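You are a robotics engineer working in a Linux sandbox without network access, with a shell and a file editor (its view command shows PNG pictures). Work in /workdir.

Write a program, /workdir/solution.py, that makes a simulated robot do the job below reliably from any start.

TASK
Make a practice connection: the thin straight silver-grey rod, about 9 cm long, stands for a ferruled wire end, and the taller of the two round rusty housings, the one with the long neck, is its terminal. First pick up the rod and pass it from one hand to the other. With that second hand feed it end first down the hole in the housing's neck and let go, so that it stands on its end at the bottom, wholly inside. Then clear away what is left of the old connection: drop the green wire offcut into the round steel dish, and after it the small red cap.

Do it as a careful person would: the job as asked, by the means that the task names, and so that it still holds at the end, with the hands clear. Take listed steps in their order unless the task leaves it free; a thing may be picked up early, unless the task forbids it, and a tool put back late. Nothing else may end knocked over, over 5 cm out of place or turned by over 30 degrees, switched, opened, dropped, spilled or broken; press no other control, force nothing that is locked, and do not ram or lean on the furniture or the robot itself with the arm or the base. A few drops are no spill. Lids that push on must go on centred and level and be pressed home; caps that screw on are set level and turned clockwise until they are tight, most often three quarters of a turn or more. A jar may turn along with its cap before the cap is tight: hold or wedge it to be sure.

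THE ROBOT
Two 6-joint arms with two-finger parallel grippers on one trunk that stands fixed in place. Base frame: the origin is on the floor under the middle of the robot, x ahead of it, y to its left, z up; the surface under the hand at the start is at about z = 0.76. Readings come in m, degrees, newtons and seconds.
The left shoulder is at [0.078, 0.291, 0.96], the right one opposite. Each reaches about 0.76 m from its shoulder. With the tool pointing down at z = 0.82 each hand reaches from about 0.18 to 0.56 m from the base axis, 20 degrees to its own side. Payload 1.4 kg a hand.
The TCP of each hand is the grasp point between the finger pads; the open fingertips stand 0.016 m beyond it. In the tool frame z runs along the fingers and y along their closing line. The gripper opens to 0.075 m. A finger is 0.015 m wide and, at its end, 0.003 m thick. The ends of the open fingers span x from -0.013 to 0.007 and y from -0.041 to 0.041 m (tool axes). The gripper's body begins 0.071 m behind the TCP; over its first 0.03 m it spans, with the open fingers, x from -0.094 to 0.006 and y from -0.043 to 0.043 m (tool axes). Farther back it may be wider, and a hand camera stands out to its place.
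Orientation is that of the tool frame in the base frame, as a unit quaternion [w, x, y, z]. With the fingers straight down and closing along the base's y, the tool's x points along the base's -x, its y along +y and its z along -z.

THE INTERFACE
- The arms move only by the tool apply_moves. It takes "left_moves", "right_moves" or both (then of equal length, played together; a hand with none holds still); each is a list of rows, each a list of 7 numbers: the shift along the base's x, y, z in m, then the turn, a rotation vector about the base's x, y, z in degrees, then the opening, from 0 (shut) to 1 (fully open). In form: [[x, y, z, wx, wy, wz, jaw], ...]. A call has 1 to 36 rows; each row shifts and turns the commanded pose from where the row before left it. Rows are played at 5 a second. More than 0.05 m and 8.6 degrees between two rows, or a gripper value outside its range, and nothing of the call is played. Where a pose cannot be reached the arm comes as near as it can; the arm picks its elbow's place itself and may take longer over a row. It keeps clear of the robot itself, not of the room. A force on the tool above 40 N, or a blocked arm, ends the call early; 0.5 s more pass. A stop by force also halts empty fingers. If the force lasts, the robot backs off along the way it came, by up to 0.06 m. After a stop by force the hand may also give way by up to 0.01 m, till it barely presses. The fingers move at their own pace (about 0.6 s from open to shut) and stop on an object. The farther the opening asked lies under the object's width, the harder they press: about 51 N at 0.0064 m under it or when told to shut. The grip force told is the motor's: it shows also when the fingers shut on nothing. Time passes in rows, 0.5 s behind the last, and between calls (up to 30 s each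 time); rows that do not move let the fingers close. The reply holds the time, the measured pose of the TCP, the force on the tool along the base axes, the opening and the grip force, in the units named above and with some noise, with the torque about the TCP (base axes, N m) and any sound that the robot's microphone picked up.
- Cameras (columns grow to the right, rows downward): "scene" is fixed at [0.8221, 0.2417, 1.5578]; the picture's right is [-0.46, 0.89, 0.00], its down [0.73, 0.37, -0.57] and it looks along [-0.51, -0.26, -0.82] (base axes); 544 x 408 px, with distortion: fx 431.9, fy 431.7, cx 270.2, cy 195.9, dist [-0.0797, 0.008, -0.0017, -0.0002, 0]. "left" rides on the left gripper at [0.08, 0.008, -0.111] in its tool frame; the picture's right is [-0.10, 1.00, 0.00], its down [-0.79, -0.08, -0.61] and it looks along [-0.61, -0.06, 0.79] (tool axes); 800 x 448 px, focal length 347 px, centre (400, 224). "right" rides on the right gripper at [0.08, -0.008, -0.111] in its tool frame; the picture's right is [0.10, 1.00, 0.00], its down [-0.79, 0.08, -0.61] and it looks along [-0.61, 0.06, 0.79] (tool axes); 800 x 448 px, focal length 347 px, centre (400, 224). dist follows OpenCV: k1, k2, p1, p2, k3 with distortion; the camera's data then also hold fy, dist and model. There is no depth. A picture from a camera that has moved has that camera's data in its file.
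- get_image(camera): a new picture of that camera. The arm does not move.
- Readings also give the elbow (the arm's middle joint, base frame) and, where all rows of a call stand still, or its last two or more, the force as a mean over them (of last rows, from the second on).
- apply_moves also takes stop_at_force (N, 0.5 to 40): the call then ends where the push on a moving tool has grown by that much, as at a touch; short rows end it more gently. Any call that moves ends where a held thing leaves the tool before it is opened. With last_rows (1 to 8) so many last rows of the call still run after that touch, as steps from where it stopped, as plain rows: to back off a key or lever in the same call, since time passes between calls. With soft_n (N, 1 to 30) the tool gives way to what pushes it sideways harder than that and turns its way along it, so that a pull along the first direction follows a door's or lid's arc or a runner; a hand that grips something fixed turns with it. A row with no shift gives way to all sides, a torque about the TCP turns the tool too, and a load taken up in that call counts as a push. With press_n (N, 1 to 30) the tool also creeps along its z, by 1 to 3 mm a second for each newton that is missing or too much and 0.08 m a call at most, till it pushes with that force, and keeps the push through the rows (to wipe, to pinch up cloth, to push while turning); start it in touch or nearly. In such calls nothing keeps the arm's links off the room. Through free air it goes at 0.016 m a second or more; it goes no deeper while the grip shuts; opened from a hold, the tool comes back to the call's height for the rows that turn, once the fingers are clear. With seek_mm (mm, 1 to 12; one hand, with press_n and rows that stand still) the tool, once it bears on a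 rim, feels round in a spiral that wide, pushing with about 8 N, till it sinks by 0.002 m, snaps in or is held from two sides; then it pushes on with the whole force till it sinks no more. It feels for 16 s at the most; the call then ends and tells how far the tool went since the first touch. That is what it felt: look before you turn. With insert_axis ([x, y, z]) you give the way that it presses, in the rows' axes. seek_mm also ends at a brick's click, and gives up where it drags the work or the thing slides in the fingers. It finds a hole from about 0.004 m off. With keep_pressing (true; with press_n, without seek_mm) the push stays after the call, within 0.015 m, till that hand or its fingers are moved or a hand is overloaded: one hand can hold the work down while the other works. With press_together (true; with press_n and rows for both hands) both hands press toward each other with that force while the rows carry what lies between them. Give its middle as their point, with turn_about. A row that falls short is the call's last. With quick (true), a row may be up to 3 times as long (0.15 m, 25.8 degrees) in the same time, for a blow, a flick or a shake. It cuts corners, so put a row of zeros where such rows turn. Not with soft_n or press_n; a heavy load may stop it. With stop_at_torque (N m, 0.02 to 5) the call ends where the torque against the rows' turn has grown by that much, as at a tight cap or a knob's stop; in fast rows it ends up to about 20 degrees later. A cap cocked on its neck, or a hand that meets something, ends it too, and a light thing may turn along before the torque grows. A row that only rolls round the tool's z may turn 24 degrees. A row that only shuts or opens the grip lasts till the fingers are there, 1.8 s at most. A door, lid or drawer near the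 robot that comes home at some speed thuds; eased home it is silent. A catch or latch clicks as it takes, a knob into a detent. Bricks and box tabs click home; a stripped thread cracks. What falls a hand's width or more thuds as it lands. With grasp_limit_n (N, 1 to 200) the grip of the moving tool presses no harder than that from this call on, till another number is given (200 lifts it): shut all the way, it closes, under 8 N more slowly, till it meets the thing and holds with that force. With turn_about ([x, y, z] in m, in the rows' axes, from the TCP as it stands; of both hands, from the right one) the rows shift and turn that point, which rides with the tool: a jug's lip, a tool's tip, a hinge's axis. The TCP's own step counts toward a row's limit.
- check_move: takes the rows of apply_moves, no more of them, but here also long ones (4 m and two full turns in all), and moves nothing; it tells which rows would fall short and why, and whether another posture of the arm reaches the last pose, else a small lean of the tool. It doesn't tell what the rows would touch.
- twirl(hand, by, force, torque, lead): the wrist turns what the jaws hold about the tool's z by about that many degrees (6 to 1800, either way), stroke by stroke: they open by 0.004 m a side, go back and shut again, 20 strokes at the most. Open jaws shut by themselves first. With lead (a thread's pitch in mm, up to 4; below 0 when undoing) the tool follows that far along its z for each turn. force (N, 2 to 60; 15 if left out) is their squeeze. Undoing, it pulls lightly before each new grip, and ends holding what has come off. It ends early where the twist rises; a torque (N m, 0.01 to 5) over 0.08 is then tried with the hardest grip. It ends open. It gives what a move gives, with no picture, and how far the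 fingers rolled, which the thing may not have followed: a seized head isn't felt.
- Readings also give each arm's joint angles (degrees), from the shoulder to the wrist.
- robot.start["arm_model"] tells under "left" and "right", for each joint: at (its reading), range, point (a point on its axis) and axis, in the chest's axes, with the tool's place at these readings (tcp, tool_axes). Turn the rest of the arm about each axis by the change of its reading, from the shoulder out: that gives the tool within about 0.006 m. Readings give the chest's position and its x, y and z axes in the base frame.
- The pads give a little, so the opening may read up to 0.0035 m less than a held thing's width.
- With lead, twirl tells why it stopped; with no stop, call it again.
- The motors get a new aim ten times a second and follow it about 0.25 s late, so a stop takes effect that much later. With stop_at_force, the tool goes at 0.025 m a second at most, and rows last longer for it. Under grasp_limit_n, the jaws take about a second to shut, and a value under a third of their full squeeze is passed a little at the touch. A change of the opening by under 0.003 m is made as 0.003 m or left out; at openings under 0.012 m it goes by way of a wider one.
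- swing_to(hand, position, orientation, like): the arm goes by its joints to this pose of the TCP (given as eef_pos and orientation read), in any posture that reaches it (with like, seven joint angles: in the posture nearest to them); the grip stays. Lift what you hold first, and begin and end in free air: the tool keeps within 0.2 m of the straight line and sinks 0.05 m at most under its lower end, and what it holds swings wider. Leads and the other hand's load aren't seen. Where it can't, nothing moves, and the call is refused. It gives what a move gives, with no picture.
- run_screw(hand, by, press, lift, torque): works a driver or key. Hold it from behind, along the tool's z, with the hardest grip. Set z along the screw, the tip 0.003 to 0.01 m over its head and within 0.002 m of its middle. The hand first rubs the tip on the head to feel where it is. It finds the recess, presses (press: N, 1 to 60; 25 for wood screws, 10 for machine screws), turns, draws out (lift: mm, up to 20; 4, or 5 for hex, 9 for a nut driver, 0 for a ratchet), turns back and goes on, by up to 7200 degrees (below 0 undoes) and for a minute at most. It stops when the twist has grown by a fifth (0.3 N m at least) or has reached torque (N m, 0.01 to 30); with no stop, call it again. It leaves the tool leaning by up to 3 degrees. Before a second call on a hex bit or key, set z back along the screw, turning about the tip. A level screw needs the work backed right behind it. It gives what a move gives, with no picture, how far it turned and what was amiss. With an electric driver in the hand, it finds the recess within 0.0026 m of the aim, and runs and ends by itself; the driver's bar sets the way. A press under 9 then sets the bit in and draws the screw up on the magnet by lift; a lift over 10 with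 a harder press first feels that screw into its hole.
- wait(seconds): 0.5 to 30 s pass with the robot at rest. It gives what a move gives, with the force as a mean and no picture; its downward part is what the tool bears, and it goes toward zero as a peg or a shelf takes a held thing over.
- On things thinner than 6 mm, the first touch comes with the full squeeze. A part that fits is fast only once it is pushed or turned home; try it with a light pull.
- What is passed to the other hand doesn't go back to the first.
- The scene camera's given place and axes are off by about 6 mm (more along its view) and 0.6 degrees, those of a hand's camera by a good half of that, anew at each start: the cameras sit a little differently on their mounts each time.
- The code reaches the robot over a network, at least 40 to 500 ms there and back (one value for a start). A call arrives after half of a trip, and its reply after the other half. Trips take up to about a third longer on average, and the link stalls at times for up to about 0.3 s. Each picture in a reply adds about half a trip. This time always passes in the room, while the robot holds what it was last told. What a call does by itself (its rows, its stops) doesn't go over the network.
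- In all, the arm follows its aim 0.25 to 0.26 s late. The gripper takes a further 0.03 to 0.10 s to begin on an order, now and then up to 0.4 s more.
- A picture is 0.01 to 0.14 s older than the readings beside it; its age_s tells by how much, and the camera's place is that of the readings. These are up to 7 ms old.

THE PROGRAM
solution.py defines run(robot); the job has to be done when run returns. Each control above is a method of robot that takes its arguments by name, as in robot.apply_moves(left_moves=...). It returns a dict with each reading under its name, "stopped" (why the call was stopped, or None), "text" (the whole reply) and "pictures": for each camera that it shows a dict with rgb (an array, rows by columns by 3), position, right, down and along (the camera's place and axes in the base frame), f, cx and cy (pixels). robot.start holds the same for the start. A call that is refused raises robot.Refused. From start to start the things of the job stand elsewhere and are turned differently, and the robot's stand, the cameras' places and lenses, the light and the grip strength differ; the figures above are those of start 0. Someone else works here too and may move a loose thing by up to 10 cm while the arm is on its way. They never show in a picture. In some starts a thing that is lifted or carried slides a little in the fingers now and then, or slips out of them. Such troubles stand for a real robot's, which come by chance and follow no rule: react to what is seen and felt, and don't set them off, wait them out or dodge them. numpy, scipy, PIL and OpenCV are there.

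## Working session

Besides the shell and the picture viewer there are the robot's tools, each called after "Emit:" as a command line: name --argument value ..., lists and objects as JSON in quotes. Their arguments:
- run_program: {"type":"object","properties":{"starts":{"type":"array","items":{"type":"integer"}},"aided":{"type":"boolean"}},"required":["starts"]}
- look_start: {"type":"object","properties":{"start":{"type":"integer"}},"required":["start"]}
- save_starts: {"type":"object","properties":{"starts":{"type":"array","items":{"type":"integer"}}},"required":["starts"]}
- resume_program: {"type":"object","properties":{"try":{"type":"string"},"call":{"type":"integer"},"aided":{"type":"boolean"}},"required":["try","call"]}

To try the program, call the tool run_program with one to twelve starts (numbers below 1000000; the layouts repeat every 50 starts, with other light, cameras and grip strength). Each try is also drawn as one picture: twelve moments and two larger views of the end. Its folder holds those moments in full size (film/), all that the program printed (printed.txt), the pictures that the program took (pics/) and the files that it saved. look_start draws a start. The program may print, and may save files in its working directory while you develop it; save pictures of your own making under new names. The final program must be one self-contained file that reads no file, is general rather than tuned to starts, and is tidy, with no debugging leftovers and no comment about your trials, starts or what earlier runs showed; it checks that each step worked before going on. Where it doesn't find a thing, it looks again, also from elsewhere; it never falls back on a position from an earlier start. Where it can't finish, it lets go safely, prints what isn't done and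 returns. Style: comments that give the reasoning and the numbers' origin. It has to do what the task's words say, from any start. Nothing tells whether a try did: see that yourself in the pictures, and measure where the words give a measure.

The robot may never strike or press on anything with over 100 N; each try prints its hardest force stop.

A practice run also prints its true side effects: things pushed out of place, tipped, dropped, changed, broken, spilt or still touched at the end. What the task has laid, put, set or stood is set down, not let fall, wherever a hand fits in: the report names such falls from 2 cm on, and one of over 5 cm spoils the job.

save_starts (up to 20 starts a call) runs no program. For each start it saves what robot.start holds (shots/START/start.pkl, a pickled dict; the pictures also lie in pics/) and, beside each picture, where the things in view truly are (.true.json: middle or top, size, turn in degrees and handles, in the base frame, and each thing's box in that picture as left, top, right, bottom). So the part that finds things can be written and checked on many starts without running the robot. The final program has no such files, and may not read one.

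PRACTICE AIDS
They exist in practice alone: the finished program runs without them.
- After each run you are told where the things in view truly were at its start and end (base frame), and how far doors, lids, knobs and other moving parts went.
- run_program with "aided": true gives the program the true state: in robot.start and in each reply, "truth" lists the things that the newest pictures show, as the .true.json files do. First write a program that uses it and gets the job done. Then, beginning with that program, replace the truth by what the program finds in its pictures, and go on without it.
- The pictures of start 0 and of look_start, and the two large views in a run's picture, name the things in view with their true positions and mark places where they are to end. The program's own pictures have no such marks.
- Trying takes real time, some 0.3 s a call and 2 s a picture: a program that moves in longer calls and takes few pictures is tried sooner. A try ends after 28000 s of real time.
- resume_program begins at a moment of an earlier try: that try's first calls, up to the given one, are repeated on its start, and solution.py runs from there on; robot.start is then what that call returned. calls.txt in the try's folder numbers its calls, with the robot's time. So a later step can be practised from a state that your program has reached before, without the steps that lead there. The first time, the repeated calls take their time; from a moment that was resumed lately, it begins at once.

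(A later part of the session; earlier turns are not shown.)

```bash
cd /workdir && wc -l dev/parts/*.py && cat dev/build.sh && cat dev/inject.py
```

```text
  186 dev/parts/10_base.py
  310 dev/parts/20_survey.py
  285 dev/parts/30_find.py
  179 dev/parts/40_rig.py
  107 dev/parts/50_room.py
  313 dev/parts/60_plan.py
  352 dev/parts/70_job.py
 1732 total
#!/bin/bash
# build.sh [experiment.py] : dev build with recorder; "final" : clean build
cd /workdir
if [ "$1" = final ]; then cat dev/parts/*.py > solution.py; else cat dev/parts/*.py $1 dev/rec.py > solution.py; fi
python3 -m py_compile solution.py && wc -l solution.py


# ======== dev only: imitate slips by opening the jaws part way through a move
import traceback as _tb
JOBS = []; _jinit = Job.__init__
def _ji(self, robot):
    self_seed = int(abs(robot.start['left_eef_pos'][0] * 1e4 + robot.start['right_eef_pos'][1] * 1e8)); self.rng = np.random.default_rng(self_seed + SEED)
    self.budget = {k: self.rng.integers(*v) for k, v in STAGES.items()}; _jinit(self, robot); JOBS.append(self)
Job.__init__ = _ji
SEED = 0
STAGES = dict(giver=(3, 40), second=(1, 50), wire=(3, 40), cap=(3, 40))
_play0 = Rig._play
def _play(self, hand, poses, **options):
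    job = JOBS[0] if JOBS else None
    if job is None or job.plan is None or options or not len(job.plan.load[hand]): return _play0(self, hand, poses, **options)
    names = [f.name for f in _tb.extract_stack()]
    stage = ('second' if job.second else 'giver') if 'connect' in names else 'wire' if len(job.plan.load[hand]) > 1 else 'cap'
    left = job.budget.get(stage)
    if left is None: return _play0(self, hand, poses)
    if left >= len(poses):
        job.budget[stage] -= len(poses); return _play0(self, hand, poses)
    del job.budget[stage]
    if left: _play0(self, hand, poses[:left])
    at = to_base(self.tool(hand), job.plan.load[hand][:, :3].mean(0))
    self.opening[hand] = self.gap(hand) + 0.02; _play0(self, hand, [self.commanded[hand]] * 3)
    self.opening[hand] = 0; _play0(self, hand, [self.commanded[hand]])
    self._find_command(hand)
    raise Setback(f"INJECTED slip of {stage} at {at.round(3)}")
Rig._play = _play
```

```bash
cd /workdir && cat dev/parts/10_base.py dev/parts/20_survey.py
```

```text
"""Pass a rod from hand to hand, stand it in the tall housing, and clear two scraps away."""
from collections import namedtuple

import cv2
import numpy as np
from scipy.optimize import least_squares
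from scipy.spatial.transform import Rotation

# Lengths are metres and angles radians, unless a name or comment says otherwise.
DEG = np.pi / 180
UP = np.array([0.0, 0.0, 1.0])
HANDS = ("left", "right")
# The bench's top and near edge, and the front of the robot's own pole and crossbeam.
BENCH_Z, BENCH_EDGE, BODY_X = 0.76, 0.25, 0.12
# The part of the bench that is mapped: x from, x to, y from, y to.
BENCH = (0.20, 0.80, -0.50, 0.50)
MAX_OPENING = 0.075


class Setback(Exception):
    """A step went wrong, and may be tried again."""


# ---------------------------------------------------------------- geometry

def unit(v):
    return v / np.linalg.norm(v, axis=-1, keepdims=True)


def turn(vector):
    """Rotation matrices for rotation vectors."""
    return Rotation.from_rotvec(vector).as_matrix()


def turn_between(a, b):
    """Rotation vector, in base axes, from the orientation of pose a to that of pose b."""
    return Rotation.from_matrix(b[:3, :3] @ a[:3, :3].T).as_rotvec()


def make_pose(axes, place):
    """4 x 4 poses from axes (as columns) and places; both may come in stacks."""
    axes, place = np.asarray(axes), np.asarray(place)
    pose = np.zeros(np.broadcast_shapes(axes.shape[:-2], place.shape[:-1]) + (4, 4))
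    pose[..., :3, :3], pose[..., :3, 3], pose[..., 3, 3] = axes, place, 1
    return pose


def pose_with(axes, point, place):
    """Poses with these axes in which a point, given in those axes, lies at a place."""
    return make_pose(axes, place - (axes @ np.asarray(point)[..., None])[..., 0])


def shifted(pose, shift):
    return make_pose(pose[..., :3, :3], pose[..., :3, 3] + shift)


def to_base(pose, points):
    """Points given in a pose's axes; a stack of poses gives a stack of such lists."""
    if pose.ndim > 2:
        return np.asarray(points) @ pose[:, :3, :3].transpose(0, 2, 1) + pose[:, None, :3, 3]
    return np.asarray(points) @ pose[:3, :3].T + pose[:3, 3]


def to_local(pose, points):
    return (np.asarray(points) - pose[:3, 3]) @ pose[:3, :3]


def tool_axes(heading, tilt, side=0.0):
    """Fingers down, then swung forward by tilt and sideways by side, facing the heading.

    The hand's camera trails behind the heading, so a forward tilt lowers it.
    """
    angles = np.stack(np.broadcast_arrays(heading, side, np.pi - tilt), -1)
    return Rotation.from_euler("ZXY", angles.reshape(-1, 3)).as_matrix().reshape(*angles.shape, 3)


def degrees(first, last, step):
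    return np.arange(first, last + step / 2, step) * DEG


def grid(*ranges):
    """Every combination of the values given, as one flat array for each."""
    return [a.ravel() for a in np.meshgrid(*ranges, indexing="ij")]


# ---------------------------------------------------------------- kinematics

class Arm:
    """A yaw joint, three pitch joints and a two-joint wrist, sized from the arm model."""

    # A straighter elbow gives only 8 mm more reach, and makes friction read as a large force.
    LEAST_BEND = 20 * DEG

    def __init__(self, name, start):
        model = start["arm_model"][name]
        points = np.array(model["point"]) + start["chest position"]
        # The model lists seven joints; its third is a dummy that never moves.
        q = np.delete(model["at"], 2) * DEG
        self.limits = np.delete(model["range"], 2, axis=0) * DEG
        self.side = 1 if name == "left" else -1
        self.base = np.append(points[0, :2], points[1, 2])
        self.offset = np.linalg.norm(points[1] - self.base)
        axis = np.array(model["axis"][5])
        wrist = points[5] + axis * (axis @ (points[6] - points[5]))
        fore = points[4] - points[3]
        self.links = np.linalg.norm([points[3] - points[1], fore, wrist - points[4]], axis=1)
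        self.crook = q[1] + q[2] - np.arctan2(np.linalg.norm(fore[:2]), fore[2])
        tcp = np.add(model["tcp"], start["chest position"])
        self.wrist_to_tcp = np.array(model["tool_axes"]) @ (tcp - wrist)
        # Set by the calibration: true angles less the readings (the limits hold for the
        # readings), and how the whole arm stands off its drawn place.
        self.zero_errors = np.zeros(6)
        self.stance = np.eye(4)

    def chain(self, q):
        """The tool's pose at joint angles q, and a point on and the axis of each joint."""
        azimuth = -self.side * q[0]
        out = np.array([np.cos(azimuth), np.sin(azimuth), 0])
        across = np.array([-out[1], out[0], 0])
        pitches = np.cumsum(q[1:4]) - [0, self.crook, 0]
        ways = np.outer(np.sin(pitches), out) + np.outer(np.cos(pitches), UP)
        shoulder = self.base + self.offset * out
        elbow, forearm_end, wrist = shoulder + np.cumsum(ways * self.links[:, None], axis=0)
        link = np.column_stack([np.cross(across, ways[2]), across, ways[2]])
        axes = link @ turn([self.side * (np.pi / 2 - q[4]), 0, 0]) @ turn([0, 0, -self.side * q[5]])
        points = np.array([self.base, shoulder, elbow, forearm_end, wrist, wrist])
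        spins = np.array([-self.side * UP, across, across, across,
                          -self.side * link[:, 0], -self.side * axes[:, 2]])
        return make_pose(axes, wrist + axes @ self.wrist_to_tcp), points, spins

    def solve(self, pose):
        """Elbow-up joint angles for poses, and their margin to the nearest limit.

        A nearly straight elbow counts as a limit. The margin is negative out of reach.
        """
        def dot(a, b):
            return np.sum(a * b, axis=-1)

        x, z = pose[..., :3, 0], pose[..., :3, 2]
        wrist = pose[..., :3, 3] - pose[..., :3, :3] @ self.wrist_to_tcp - self.base
        out = unit(wrist * [1, 1, 0])
        across = np.cross(UP, out)
        sine = np.clip(-dot(z, across), -0.9999, 0.9999)[..., None]
        cosine = np.sqrt(1 - sine ** 2)
        way = (z + across * sine) / cosine
        pitch = np.arctan2(dot(way, out), way[..., 2]) % (2 * np.pi)
        roll = np.arctan2(dot(x, across * cosine + way * sine), dot(x, np.cross(across, way)))
        upper, fore, last = self.links
        end = wrist - last * way - self.offset * out
        reach = (dot(end, end) - upper ** 2 - fore ** 2) / (2 * upper * fore)
        bend = np.arccos(np.clip(reach, -1, np.cos(self.LEAST_BEND - 4 * DEG)))
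        q1 = (np.arctan2(dot(end, out), end[..., 2])
              - np.arctan2(fore * np.sin(bend), upper + fore * np.cos(bend)))
        q2 = bend + self.crook
        q = np.stack([-self.side * np.arctan2(out[..., 1], out[..., 0]), q1, q2, pitch - q1 - q2,
                      np.pi / 2 - self.side * np.arcsin(sine[..., 0]), -self.side * roll], -1)
        read = q - self.zero_errors
        margin = np.minimum(read - self.limits[:, 0], self.limits[:, 1] - read).min(-1)
        spare = np.where(reach < 1, np.arccos(np.clip(reach, -1, 1)), 1 - reach) - self.LEAST_BEND
        return q, np.minimum(margin, spare)

    def reach(self, pose):
        """The same for true poses in the room."""
        return self.solve(np.linalg.inv(self.stance) @ pose)

    def weight_torques(self, q):
        """Roughly what gravity puts on each joint (N m), for a light arm's masses."""
        tool, points, spins = self.chain(q)
        centres = np.vstack([(points[1:4] + points[2:5]) / 2, to_base(tool, [-0.034, 0, -0.096])])
        weights = -9.8 * np.outer([1.2, 1.0, 0.7, 0.9], UP)
        return np.array([np.cross(centres[first:] - point, weights[first:]).sum(0) @ spin
                         for first, point, spin in zip((0, 0, 1, 2, 3, 3), points, spins)])


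class Reading:
    """What the motors of one arm tell, and what bends it away from that."""

    def __init__(self, arm, q, tool, commanded):
        self.arm, self.q, self.tool = arm, q, tool
        self.as_read = np.linalg.inv(arm.chain(q)[0]) @ tool
        torques = arm.weight_torques(q)
        # Play is taken up on the side of the weight. The yaw joint bears none: it
        # rests on the side that it was last pushed to, which its lag gives away.
        push = torques / 0.1
        push[0] = (arm.solve(commanded)[0][0] - q[0]) / 0.002
        self.causes = np.hstack([np.eye(6), np.diag(torques), np.diag(np.tanh(push))])


# ---------------------------------------------------------------- pictures

def blur(image, sigma):
    return cv2.GaussianBlur(image, (0, 0), sigma)


def blur_within(image, mask, sigma):
    return blur(image * mask, sigma) / (blur(mask, sigma) + 1e-6)


class Patch:
    """A rectangle at height z in a frame, sampled in rows along x and columns along y."""

    def __init__(self, box, z, step, frame=np.eye(4)):
        self.step, self.frame, self.corner = step, frame, np.array([box[0], box[2], z])
        shape = round((box[1] - box[0]) / step), round((box[3] - box[2]) / step)
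        self.points = self.place(np.moveaxis(np.indices(shape), 0, -1)).astype(np.float32)

    def place(self, cells):
        cells = np.asarray(cells, float)
        local = self.corner + self.step * np.concatenate([cells, 0 * cells[..., :1]], -1)
        return to_base(self.frame, local)


def around(point, reach):
    return point[0] - reach, point[0] + reach, point[1] - reach, point[1] + reach


class View:
    """One picture with its lens and the best estimate of where it was taken."""

    def __init__(self, camera, picture, reading=None):
        self.camera, self.reading = camera, reading
        self.rgb = np.asarray(picture["rgb"])
        self.focal = np.array([picture["f"], picture.get("fy", picture["f"])], np.float32)
        # Array indices count from the middle of the first pixel.
        self.centre = np.array([picture["cx"], picture["cy"]], np.float32) - 0.5
        self.radial = [float(k) for k in picture.get("dist", (0, 0))[:2]]
        axes = np.column_stack([picture["right"], picture["down"], picture["along"]])
        self.given = make_pose(Rotation.from_matrix(axes).as_matrix(), picture["position"])
        self.pose = self.given
        self.tool = None
        self.bench_colour = None

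    def project(self, points):
        """Pixels of points; what is behind the camera lands far outside the picture."""
        points = np.asarray(points)
        local = to_local(self.pose.astype(points.dtype), points)
        xy = local[..., :2] / np.maximum(local[..., 2:], 1e-4)
        r2 = np.minimum(np.sum(xy ** 2, -1, keepdims=True), 2)
        return xy * (1 + self.radial[0] * r2 + self.radial[1] * r2 ** 2) * self.focal + self.centre

    def rays(self, pixels):
        bent = (np.asarray(pixels, float) - self.centre) / self.focal
        xy = bent
        for _ in range(5):
            r2 = np.sum(xy ** 2, -1, keepdims=True)
            xy = bent / (1 + self.radial[0] * r2 + self.radial[1] * r2 ** 2)
        return unit(np.concatenate([xy, np.ones_like(r2)], -1) @ self.pose[:3, :3].T)

    def on_level(self, pixels, z):
        rays, eye = self.rays(pixels), self.pose[:3, 3]
        return eye + rays * ((z - eye[2]) / np.minimum(rays[..., 2:], -1e-6))

    def sample(self, image, points):
        """The values of an image of this view at a 2-D array of points; 0 outside it."""
        pixels = np.clip(self.project(points), -9, 9999).astype(np.float32)
        return cv2.remap(image, pixels, None, cv2.INTER_LINEAR)

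    def shows(self, points):
        return self.sample(np.ones(self.rgb.shape[:2], np.float32), points) > 0.99

    def coarseness(self, points):
        """The length on a level surface that one pixel covers, along the line of sight."""
        sight = points - self.pose[:3, 3].astype(np.float32)
        return np.sum(sight ** 2, -1) / np.maximum(-sight[..., 2], 1e-4) / self.focal[0]

    def colours(self, sigma=0.0):
        """Log brightness, redness (r over g) and blueness (b over g), less the bench's own.

        Measured against the bench, they do not depend on exposure or colour cast.
        """
        rgb = self.rgb.astype(np.float32)
        r, g, b = cv2.split(np.log((blur(rgb, sigma) if sigma else rgb) + 4))
        values = cv2.merge([(r + g + b) / 3, r - g, b - g])
        return values if self.bench_colour is None else values - self.bench_colour

    def learn_bench_colour(self):
        """The bench is the one large light and warm surface in the middle of the room."""
        points = Patch(BENCH, BENCH_Z, 0.005).points[20:]
        values = self.sample(self.colours(1.0), points).reshape(-1, 3)
        warm = values[(values[:, 0] > 4.2) & (values[:, 1] - values[:, 2] > 0.12)]
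        if len(warm) < 50:
            warm = values[values[:, 0] > 0] if np.any(values[:, 0] > 0) else np.array([[5, .15, -.2]])
        self.bench_colour = np.median(warm, axis=0).astype(np.float32)

    def bare_bench(self):
        """1 where the picture has the bench's colours, in light or soft shade."""
        light, red, blue = cv2.split(self.colours(1.2))
        bare = (light > -0.55) & (abs(red) < 0.16) & (blue > -0.35) & (blue - red < 0.24)
        bare &= self.rgb.min(-1) < 235
        return cv2.erode(bare.astype(np.uint8), np.ones((7, 7)), borderValue=0).astype(np.float32)


# ---------------------------------------------------------------- self-calibration

class Survey:
    """Finds where the cameras and fingers truly are, from the mottling of the bench.

    The readings are off by degrees, but mostly through constant joint offsets, sag and
    play. Spots of the bench that are matched between pictures must meet in its plane;
    a bundle adjustment picks the arm errors, camera mounts and a small slack for each
    picture that make them do so.
    """

    # Expected value and spread of an arm's errors. By joint, in degrees: offset, sag per
    # N m and play; then the tilt of its base about x and y, and its shift.
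    ARM_MEAN = np.append(DEG * np.array([0, .25, -.85, 0, 0, 0, 0, .03, .17, .2, .5, 0,
                                         -.14, 0, 0, .06, .19, .08, 0, -1]), [0, 0, -.003])
    ARM_SPREAD = np.append(DEG * np.array([.6, .3, .5, 2.5, 1.5, 2.5, .01, .03, .06, .12, .15, .25,
                                           .03, .01, .01, .06, .06, .08, .25, .25]), [.003, .002, .001])
    SLACK = DEG * np.array([0.06, 0.05, 0.05, 0.1, 0.12, 0.1])
    # The base's turn and shift for a unit of each error. The readings hold fairly well at
    # the fingertips, so an offset of the fourth joint comes with a shift by its lever.
    STANCE = np.zeros((6, 23))
    STANCE[[0, 1, 3, 4, 5], 18:], STANCE[3, 3] = np.eye(5), 0.26
    # A mount's turn and shift in camera axes; the interface gives these sizes.
    HAND_MOUNT = np.array([0.005, 0.005, 0.005, 0.002, 0.002, 0.004])
    SCENE_MOUNT = np.array([0.01, 0.01, 0.01, 0.005, 0.005, 0.009])
    # Where these sit among the unknowns; six slacks for each picture follow them.
    ARM = {"left": slice(0, 23), "right": slice(23, 46)}
    MOUNT = {"left": slice(46, 52), "right": slice(52, 58), "scene": slice(58, 64)}

    def __init__(self, arms):
        self.arms, self.views = arms, []
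        self.mean = np.concatenate([self.ARM_MEAN, self.ARM_MEAN, np.zeros(18)])
        self.spread = np.concatenate([self.ARM_SPREAD, self.ARM_SPREAD,
                                      self.HAND_MOUNT, self.HAND_MOUNT, self.SCENE_MOUNT])
        self.x = self.mean.copy()
        self.matches = []       # (view, other view, rays in the one, rays in the other)
        self.fingertips = {}    # hand: (a view of it, points in the tool, their pixels)
        self.latest = {}        # hand: its last view
        self.cells = Patch(BENCH, BENCH_Z, 0.01).points
        self._set_arms()

    def add(self, view):
        view.learn_bench_colour()
        view.slack = slice(len(self.x), len(self.x) + 6)
        view.index = len(self.views)
        self.views.append(view)
        self.x, self.mean = np.append(self.x, np.zeros(6)), np.append(self.mean, np.zeros(6))
        self.spread = np.append(self.spread, self.SLACK)
        self.latest[view.camera] = view
        self._place(view)
        view.bare = view.bare_bench().astype(np.uint8)

    def calibrate(self):
        """Register all pictures so far, from a wide search to a narrow one."""
        for step, radius, scale in ((0.002, 24, 0.006), (0.002, 7, 0.0015), (0.001, 5, 0.0005)):
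            patch = Patch(BENCH, BENCH_Z, step)
            maps = {view: self._texture(view, patch) for view in self.views}
            self.matches = []
            for view in self.views:
                for other in self._partners(view, self.views[:view.index], 6):
                    self._match(view, other, patch, maps[view], maps[other], radius)
            self._adjust(scale, 10)

    def register(self, view):
        """Place a new picture; after calibration it is known to a few millimetres already."""
        self.add(view)
        seen = self.cells[self._cover(view) > 0]
        if len(seen) < 30:
            return
        low, high = seen.min(0) - 0.01, seen.max(0) + 0.01
        patch = Patch((low[0], high[0], low[1], high[1]), BENCH_Z, 0.001)
        own = self._texture(view, patch)
        for other in self._partners(view, self.views[:-1], 4):
            self._match(view, other, patch, own, self._texture(other, patch), 9)
        self._adjust(0.0005, 5)

    def joint_errors(self, hand, reading):
        """True joint angles less the read ones; the last picture's slack fades with distance."""
        errors = reading.causes @ self.x[self.ARM[hand]][:18]
        last = self.latest.get(hand)
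        if last is not None:
            errors += self.x[last.slack] * np.exp(-np.sum((reading.q - last.reading.q) ** 2) / 0.5)
        return errors

    def _set_arms(self):
        for hand, arm in self.arms.items():
            errors = self.x[self.ARM[hand]]
            tilt, shift = turn(self.STANCE[:3] @ errors), self.STANCE[3:] @ errors
            arm.zero_errors, arm.stance = errors[:6], make_pose(tilt, arm.base + shift - tilt @ arm.base)

    def _place(self, view):
        """Set the view's pose; return its twist (turn, shift) for a change of each unknown."""
        mount = self.x[self.MOUNT[view.camera]]
        mount = make_pose(turn(mount[:3]), mount[3:])
        slope = np.zeros((6, len(self.x)))
        view.pose = view.given @ mount
        if view.reading is not None:
            reading, arm, own = view.reading, self.arms[view.camera], self.ARM[view.camera]
            errors = reading.causes @ self.x[own][:18] + self.x[view.slack]
            tool, points, spins = arm.chain(reading.q + errors)
            view.tool = arm.stance @ tool @ reading.as_read
            view.pose = view.tool @ np.linalg.inv(reading.tool) @ view.pose
            eye = view.pose[:3, 3]
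            slope[:, view.slack] = np.hstack([spins, np.cross(spins, eye - points)]).T
            slope[:, own] = self.STANCE + np.pad(slope[:, view.slack] @ reading.causes, ((0, 0), (0, 5)))
            slope[3:, own] += np.cross(self.STANCE[:3].T, eye - arm.base).T
        slope[:, self.MOUNT[view.camera]] = np.kron(np.eye(2), view.pose[:3, :3])
        return slope

    def _cover(self, view, points=None):
        """1 where the view shows bare bench finely enough to make out the mottling."""
        points = self.cells if points is None else points
        limit = 0.004 if view.reading is None else 0.003
        return (view.sample(view.bare, points) * (view.coarseness(points) < limit)).astype(np.float32)

    def _partners(self, view, others, count):
        """Pictures that share much bench with this one and were taken from elsewhere."""
        own = self._cover(view)

        def worth(other):
            apart = np.linalg.norm(other.pose[:3, 3] - view.pose[:3, 3])
            return np.sum(own * self._cover(other)) * min(1.0, 0.2 + apart / 0.15)

        return sorted(others, key=worth, reverse=True)[:count]

    def _texture(self, view, patch):
        """The bench from above, band-passed to its mottling of about 5 to 30 mm."""
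        mask = self._cover(view, patch.points)
        light = view.sample(view.colours(0.7)[..., 0], patch.points)
        fine, broad = (blur_within(light, mask, size / patch.step) for size in (0.0015, 0.007))
        return (fine - broad) * mask, mask

    def _match(self, view, other, patch, own, theirs, radius):
        """Correlate 44 mm squares of two textures, up to radius cells apart."""
        half = round(0.022 / patch.step)
        size = (2 * half + 1,) * 2
        usable = (cv2.blur(own[1], size) > 0.85) & (cv2.blur(theirs[1], size) > 0.75)
        padded = np.pad(theirs[0], radius)
        pairs = []
        for i, j in zip(*grid(*(np.arange(half, n - half, half) for n in usable.shape))):
            if not usable[i, j]:
                continue
            window = padded[i - half:i + half + 2 * radius + 1, j - half:j + half + 2 * radius + 1]
            square = own[0][i - half:i + half + 1, j - half:j + half + 1]
            score = cv2.matchTemplate(window, square, cv2.TM_CCOEFF_NORMED)
            peak = peak_of(score)
            if peak is not None and score.max() > 0.55:
                pairs.append([(i, j), peak + (i - radius, j - radius)])
        if len(pairs) >= 4:
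            spots = patch.place(pairs)
            self.matches.append((view, other, to_local(view.pose, spots[:, 0]),
                                 to_local(other.pose, spots[:, 1])))

    @staticmethod
    def _hit(view, rays):
        """Where camera rays meet the bench, and how that moves with the camera's twist."""
        rays = rays @ view.pose[:3, :3].T
        sight = rays * (BENCH_Z - view.pose[2, 3]) / rays[:, 2:]
        slide = np.tile(np.eye(3)[:2], (len(rays), 1, 1))
        slide[:, :, 2] = -rays[:, :2] / rays[:, 2:]
        return (view.pose[:3, 3] + sight)[:, :2], np.concatenate(
            [np.cross(sight[:, None], slide), slide], -1)

    def _adjust(self, scale, rounds):
        """Gauss-Newton with weights that narrow down to scale, so false matches drop out."""
        for remaining in reversed(range(rounds)):
            slopes = np.vstack([self._place(view) for view in self.views])
            hessian, gradient = np.zeros((len(slopes),) * 2), np.zeros(len(slopes))
            width = scale * (1 + 7 * (remaining / rounds) ** 2)
            for view, other, rays, other_rays in self.matches:
                (spots, slope), (others, other_slope) = self._hit(view, rays), self._hit(other, other_rays)
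                miss = spots - others
                # Neighbouring squares overlap and share errors, so each counts a fifth.
                weight = 0.2 / (scale * (1 + np.sum(miss ** 2, -1) / width ** 2)) ** 2
                slope = np.concatenate([slope, -other_slope], -1).reshape(-1, 12)
                weighted = slope.T * np.repeat(weight, 2)
                rows = np.concatenate([6 * v.index + np.arange(6) for v in (view, other)])
                hessian[np.ix_(rows, rows)] += weighted @ slope
                gradient[rows] += weighted @ miss.ravel()
            hessian = slopes.T @ hessian @ slopes + np.diag(self.spread ** -2.0)
            gradient = slopes.T @ gradient + (self.x - self.mean) / self.spread ** 2
            for hand, (view, points, pixels) in self.fingertips.items():
                local = to_local(view.pose, to_base(view.tool, points))
                slide = np.tile(np.eye(3)[:2], (len(local), 1, 1))
                slide[:, :, 2] = -local[:, :2] / local[:, 2:]
                # Scaled so that half a pixel is one standard error.
                slide *= 2 * view.focal[0] / local[:, 2, None, None]
                slope = -np.concatenate([np.cross(local[:, None], slide), slide], -1).reshape(-1, 6)
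                miss = 2 * (view.project(to_base(view.tool, points)) - pixels).ravel()
                hessian[self.MOUNT[hand], self.MOUNT[hand]] += slope.T @ slope
                gradient[self.MOUNT[hand]] += slope.T @ miss
            self.x = self.x - np.linalg.solve(hessian, gradient)
            self._set_arms()
        for view in self.views:
            self._place(view)


def peak_of(score):
    """The highest cell to a fraction of a cell, or None where it lies on the border."""
    i, j = np.unravel_index(score.argmax(), score.shape)
    if not (0 < i < score.shape[0] - 1 and 0 < j < score.shape[1] - 1):
        return None
    return np.array([index + 0.5 * (a - c) / min(a - 2 * b + c, -1e-9) for index, (a, b, c)
                     in ((i, score[i - 1:i + 2, j]), (j, score[i, j - 1:j + 2]))])
```

```bash
cd /workdir && cat dev/parts/30_find.py
```

```text
# ---------------------------------------------------------------- finding things

# Sizes of the parts, measured in rectified pictures of them.
ROD_LENGTH, ROD_RADIUS, WIRE_RADIUS = 0.085, 0.002, 0.0025
CAP_RADIUS, CAP_HEIGHT, NUT_HEIGHT = 0.016, 0.016, 0.008
DISH_RADIUS, DISH_RIM_Z, DISH_FLOOR_Z = 0.074, 0.802, 0.774
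HOLE_RADIUS, NECK_RADIUS, FLANGE_RADIUS, MOUTH_Z = 0.0195, 0.032, 0.069, 0.878
# Where things are looked for: as far as either hand gets.
WORK_AREA = (0.22, 0.76, -0.48, 0.48)
# Where the pads meet a thin thing that is picked off the bench (tool axes).
PINCH = np.array([0.001, 0, 0.0125])
# The middle of a fingertip's end as its own camera sees it, for an open hand (tool axes).
FINGERTIPS = np.array([[0.0065, -0.039, 0.014], [0.0065, 0.039, 0.014]])


def find_fingertips(views):
    """Pixels of both tips in pictures of one open hand, or None.

    The fingers keep their place in the picture and stay dark, while everything behind
    them is light in one picture or another.
    """
    light = np.max([cv2.cvtColor(view.rgb, cv2.COLOR_RGB2GRAY) for view in views], axis=0)
    tips, zoom, half = [], 4, 24
    for u, v in np.round(views[0].project(to_base(views[0].tool, FINGERTIPS))).astype(int):
        window = cv2.resize(light[v - half:v + half, u - half:u + half], None, fx=zoom, fy=zoom,
                            interpolation=cv2.INTER_CUBIC)
        dark, behind = np.percentile(window, [3, 60])
        _, labels, stats, _ = cv2.connectedComponentsWithStats(
            (window < (dark + behind) / 2).astype(np.uint8))
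        if behind < dark + 40 or len(stats) < 2:
            return None
        rows, columns = np.nonzero(labels == 1 + stats[1:, cv2.CC_STAT_AREA].argmax())
        end = rows < rows.min() + 3 * zoom
        if rows.min() == 0 or np.ptp(columns[end]) > 12 * zoom:
            return None
        tips.append((np.array([columns[end].mean(), rows.min()]) + 0.5) / zoom - 0.5 + (u - half, v - half))
    return np.array(tips)


def ring(image, patch, radius):
    """For each of 32 directions, the image as it is that far from each cell."""
    return np.array([cv2.warpAffine(image, np.column_stack([np.eye(2), way * radius / patch.step]),
                                    image.shape[::-1], borderValue=np.nan)
                     for way in turn(np.outer(np.arange(32) * np.pi / 16, UP))[:, :2, 0]])


def rises(image, patch, inner, outer, contrast):
    """For each direction and cell, from -1 to 1: whether the image rises from inner to outer."""
    return np.tanh((ring(image, patch, outer) - ring(image, patch, inner)) / contrast)


def share_of(votes, quorum=1.0):
    """The mean vote; directions that are not seen count against it only under the quorum."""
    return np.nansum(votes, 0) / np.maximum(np.isfinite(votes).sum(0), quorum * len(votes))


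def rectified(view, patch):
    """Brightness, redness and blueness on a patch; not a number where it is out of view."""
    values = view.sample(view.colours(0.5), patch.points)
    values[~view.shows(patch.points)] = np.nan
    return cv2.split(values)


def best_place(score, patch, least):
    peak = peak_of(score)
    return None if peak is None or score.max() < least else patch.place(peak)


def find_mouth(views, box=WORK_AREA):
    """The tall housing's mouth: a dark disc in a light bush, in a ring of rust.

    The short housing looks alike, but at this height its views do not agree.
    """
    patch = Patch(box, MOUTH_Z, 0.0015)
    scores = []
    for view in views:
        light, red, blue = rectified(view, patch)
        hole = rises(light, patch, HOLE_RADIUS - 0.002, HOLE_RADIUS + 0.002, 0.5)
        rust = rises(red - blue, patch, HOLE_RADIUS + 0.002, NECK_RADIUS - 0.004, 0.15)
        scores.append(np.maximum(0.75 * share_of(hole) + 0.25 * share_of(rust), 0) ** 2)
    # One clear view scores 0.8 to 1, and nothing else over 0.6.
    return best_place(np.sqrt(np.sum(scores, axis=0)), patch, 0.72 if len(views) == 1 else 1.3)


def find_dish(views, box=WORK_AREA):
    """The middle of the dish's rim: grey steel inside it, warm bench outside."""
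    patch = Patch(box, DISH_RIM_Z, 0.002)
    scores = []
    for view in views:
        light, red, blue = rectified(view, patch)
        # What is as dark as the fingers tells nothing. From close by only half of the rim may show.
        warmth = np.where(light > -1.3, red - blue, np.nan)
        rim = rises(warmth, patch, DISH_RADIUS - 0.004, DISH_RADIUS + 0.004, 0.1)
        body = rises(warmth, patch, DISH_RADIUS / 2, DISH_RADIUS + 0.015, 0.1)
        scores.append(np.maximum(share_of(np.minimum(rim, body), 0.55), 0) ** 2)
    return best_place(np.sqrt(np.sum(scores, axis=0)), patch, 0.65 if len(views) == 1 else 1.2)


def blobs(mask, patch):
    """The connected parts of a mask, largest first, each as its points in the room."""
    count, labels, stats, _ = cv2.connectedComponentsWithStats(mask.astype(np.uint8))
    order = 1 + np.argsort(-stats[1:, cv2.CC_STAT_AREA])
    return [patch.points[labels == label].astype(float) for label in order[:8]]


def find_nuts(view, dish):
    """The nuts that lie in the dish, by their dark holes."""
    patch = Patch(around(dish, 0.065), DISH_FLOOR_Z + NUT_HEIGHT, 0.001)
    holes = share_of(rises(rectified(view, patch)[0], patch, 0.002, 0.0065, 0.5))
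    return np.array([points.mean(0) for points in blobs(holes > 0.7, patch)]).reshape(-1, 3)


def find_cap(view, box=WORK_AREA, floor=BENCH_Z, least=0.022):
    """The cap's middle, as a list of one point. It is as red as rust, but not short of blue."""
    # Its wall is in shade, so most of what shows of it is the upper half.
    patch = Patch(box, floor + 0.75 * CAP_HEIGHT, 0.001)
    light, red, blue = rectified(view, patch)
    crimson = (red + blue > 0.42) & (red > 0.25) & (blue > -0.12)
    for points in blobs(cv2.morphologyEx(crimson.astype(np.uint8), cv2.MORPH_OPEN, np.ones((3, 3))), patch):
        # The outline is centred on its middle, whatever shines or is dark inside (in mm).
        outline = cv2.moments(cv2.convexHull((1000 * points[:, :2]).astype(np.float32)))
        area = outline["m00"]
        if least < np.sqrt(4 * area / np.pi) / 1000 < 3.4 * CAP_RADIUS and len(points) > 0.4 * area:
            return np.array([[outline["m10"] / area / 1000, outline["m01"] / area / 1000,
                              floor + CAP_HEIGHT / 2]])
    return None


def find_wire(view, box=WORK_AREA, floor=BENCH_Z, least=0.06):
    """Points along the wire, the one thin thing that has more green than both red and blue."""
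    patch = Patch(box, floor + WIRE_RADIUS, 0.001)
    light, red, blue = rectified(view, patch)
    green = np.nan_to_num(-red - np.maximum(blue, 0)) * (light > -2.2)
    rise = cv2.morphologyEx(blur(green, 1.0), cv2.MORPH_TOPHAT, np.ones((17, 17)))
    # From afar the wire is two pixels wide and its colour is diluted.
    for contrast in (0.1, 0.18, 0.3):
        for points in blobs((rise > contrast) & (green > contrast / 4), patch):
            spread = points - points.mean(0)
            along = spread @ np.linalg.svd(spread, full_matrices=False)[2][0]
            # It spans 8 cm, unless partly hidden, and is 2 to 10 mm wide in the picture.
            span = np.ptp(along)
            if least < span < 0.105 and 2 < len(points) / (1000 * span) < 10:
                return np.array([points[abs(along - s) < 0.003].mean(0)
                                 for s in np.linspace(along.min(), along.max(), 17)])
    return None


def steel_ridge(colours, gap):
    """How far each cell stands out as steel from the bench, gap rows to both its sides.

    Steel is greyer than the bench, and lighter or darker as the light falls on it.
    """
    seen = cv2.erode(np.isfinite(colours[..., 0]).astype(np.uint8), np.ones((2 * gap + 1, 5)))
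    colours = cv2.blur(np.nan_to_num(colours), (5, 1))
    light, red, blue = cv2.split(colours)
    grey = blue - red - 2 * np.maximum(-red - np.maximum(blue, 0), 0)
    ridge = 2 * grey + 0.06
    # In the shade of a thing, it still shines out of whatever is beside it.
    shine = ridge * (light > -0.7)
    for side in (-gap, gap):
        grey_beside, light_beside = np.roll(grey, side, 0), np.roll(light, side, 0)
        shine = np.minimum(shine, 0.5 * (light - light_beside) - 0.05)
        ridge = np.minimum(ridge, grey - grey_beside + 0.4 * abs(light - light_beside))
        # Rust and yellow paint are far warmer than the bench, and the fingers darker.
        ridge *= (grey_beside > -0.45) & (grey_beside < 0.24) & (light_beside > -1.2)
    # An edge, such as the dish's rim, has unlike things on its two sides.
    alike = abs(np.roll(colours, gap, 0) - np.roll(colours, -gap, 0)) @ np.float32([0.4, 1, 1]) < 0.3
    return np.maximum(ridge * alike, shine) * seen


def find_rod(view, box=WORK_AREA, floor=BENCH_Z, least=0.078):
    """Points along the rod as it lies: a straight steel line that is at least so long."""
    patch = Patch(box, floor + ROD_RADIUS, 0.002 if box[1] - box[0] > 0.3 else 0.001)
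    colours = np.dstack(rectified(view, patch))
    gap, cells = round(0.006 / patch.step), round(least / patch.step)

    def strip(middle, angle, half_length, half_width):
        """The ridge round a line through a cell, which runs along the middle row."""
        way = np.array([np.cos(angle), np.sin(angle)])
        across = np.array([-way[1], way[0]])
        warp = np.column_stack([way, across, middle - half_length * way - half_width * across])[::-1]
        values = cv2.warpAffine(colours, warp, (2 * half_length + 1, 2 * half_width + 1),
                                flags=cv2.INTER_LINEAR | cv2.WARP_INVERSE_MAP, borderValue=(np.nan,) * 3)
        return steel_ridge(values, gap), way, across

    centre = np.array(colours.shape[:2]) / 2
    reach = int(np.linalg.norm(centre))
    lines = []
    for angle in degrees(0, 177, 3):
        ridge, way, across = strip(centre, angle, reach, reach)
        share = cv2.blur(np.clip(ridge / 0.12, -0.3, 1) + 0.1 * np.clip(ridge, 0, 0.4), (cells, 1))
        row, column = np.unravel_index(share.argmax(), share.shape)
        lines.append((share.max(), angle, centre + (column - reach) * way + (row - reach) * across))
    half = round(0.1 / patch.step)
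    offsets = np.arange(-half, half + 1)
    for share, angle, middle in sorted(lines, key=lambda line: -line[0])[:12]:
        if share < 0.8:
            break
        for _ in range(3):
            ridge, way, across = strip(middle, angle, half, 2 * gap)
            ridge = np.maximum(ridge[gap + 1:3 * gap], 0)
            strength = cv2.blur(ridge, (1, 3))[gap // 2:gap + gap // 2].max(0)
            # The rod is the stretch that gathers the most beyond 40 % of its usual strength.
            usual = np.median(strength[abs(offsets) < cells / 2])
            gathered = np.cumsum(np.minimum(strength, 0.8 * usual) - 0.4 * usual)
            first, last = gathered[:half - 2].argmin(), half + 2 + gathered[half + 2:].argmax()
            weights = np.maximum(ridge[:, first + 1:last] - 0.3 * usual, 0)
            drift = np.arange(1 - gap, gap) @ weights / (weights.sum(0) + 1e-9)
            slope, shift = np.polyfit(offsets[first + 1:last], drift, 1, w=np.sqrt(weights.sum(0)) + 1e-4)
            ends = np.array([middle + s * way + (shift + slope * s) * across
                             for s in offsets[[first, last]] + 0.5])
            middle, angle = ends.mean(0), angle + np.arctan(slope)
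        if least < np.linalg.norm(ends[1] - ends[0]) * patch.step < ROD_LENGTH + 0.01:
            return np.linspace(*patch.place(ends), 17)
    return None


def find_held_rod(view, before, tool, tool_before, expected):
    """Points along the rod that another hand holds, in that hand's axes.

    In the picture before, that hand stood a little aside. So whatever is behind it, the rod
    shows as two thin lines of change, in the plane between the pads and starting from them.
    """
    now, then = (blur(v.rgb.astype(np.float32), 0.6) for v in (view, before))
    # The camera may creep by a pixel between the two.
    nearby = np.ones((3, 3))
    change = np.maximum(np.maximum(now - cv2.dilate(then, nearby), cv2.erode(then, nearby) - now), 0)
    way = expected[-1] - expected[0]
    angle, offset = grid(np.arctan2(way[0], way[2]) + degrees(-45, 45, 1), np.arange(-0.01, 0.0101, 0.001))
    ways = np.column_stack([np.sin(angle), 0 * angle, np.cos(angle)])[:, None]
    across = np.cross([0, 1, 0], ways)
    lengths = np.arange(0.012, ROD_LENGTH + 0.01, 0.001)
    lines = PINCH + offset[:, None, None] * across + lengths[:, None] * ways

    def ridges(pose):
        left, *middle, right = (view.sample(change.sum(-1), to_base(pose, lines + side * across))
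                                for side in (-0.005, -0.0015, 0, 0.0015, 0.005))
        return np.sqrt(np.maximum(np.mean(middle, 0) - np.maximum(left, right), 0))

    ridge, ridge_before = ridges(tool), ridges(tool_before)
    # A finger's edge may sweep a thin line too, but only one.
    best = (ridge.sum(1) ** 2 * ridge_before.sum(1)).argmax()
    # The rod ends where the lines fade; grain and shifting shadows give about 2 here.
    strength = (ridge[best] + ridge_before[best]) / 2
    gathered = np.cumsum(np.where(strength > np.clip(np.percentile(strength, 85) / 2, 2.5, 4.5), 1, -0.5))
    last = gathered.argmax()
    tip = lines[best, last]
    in_view = view.shows(to_base(tool, [[tip + 0.006 * ways[best, 0]]])).all()
    if gathered[last] < 10 or lengths[last] > ROD_LENGTH or not in_view:
        return None
    return np.linspace(tip - ROD_LENGTH * ways[best, 0], tip, 17)


def steel_in_bore(view, mouth):
    """How far something as thin as the rod stands out in the bore, in log brightness.

    The bore's wall is olive and its bottom black, so steel shows best in blue light.
    """
    patch = Patch(around(mouth, 0.03), MOUTH_Z, 0.0005)
    blue = np.log(blur(view.sample(view.rgb[..., 2].astype(np.float32), patch.points), 1.2) + 10)
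    rise = cv2.morphologyEx(blue, cv2.MORPH_TOPHAT, cv2.getStructuringElement(cv2.MORPH_ELLIPSE, (15, 15)))
    return rise[np.linalg.norm(patch.points - mouth, axis=-1) < HOLE_RADIUS - 0.002].max()


def find_clutter(views):
    """Upright pillars (x, y, top) that cover whatever stands on the bench.

    Space is free where two pictures see the bench's colours through it.
    """
    patch = Patch((0.33, *BENCH[1:]), BENCH_Z, 0.004)
    masks = []
    for view in views:
        light, red, blue = cv2.split(view.colours(1.2))
        bench = (light > -0.9) & (red > -0.14) & (red < 0.16) & (blue > -0.35) & (blue - red < 0.2)
        masks.append(cv2.erode(bench.astype(np.uint8), np.ones((5, 5))))
    solid, top = np.ones(patch.points.shape[:2], bool), np.zeros(patch.points.shape[:2], np.float32)
    for height in np.arange(0.004, 0.2, 0.006):
        points = patch.points + np.float32([0, 0, height])
        solid &= sum(view.sample(mask, points) for view, mask in zip(views, masks)) < 2
        top[solid] = height
    # Specks and low patches are dirt or shade.
    top = cv2.dilate(cv2.morphologyEx(top, cv2.MORPH_OPEN, np.ones((3, 3))), np.ones((3, 3)))[1::3, 1::3]
    return (patch.points[1::3, 1::3] + top[..., None] * UP)[top > 0.012]
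```

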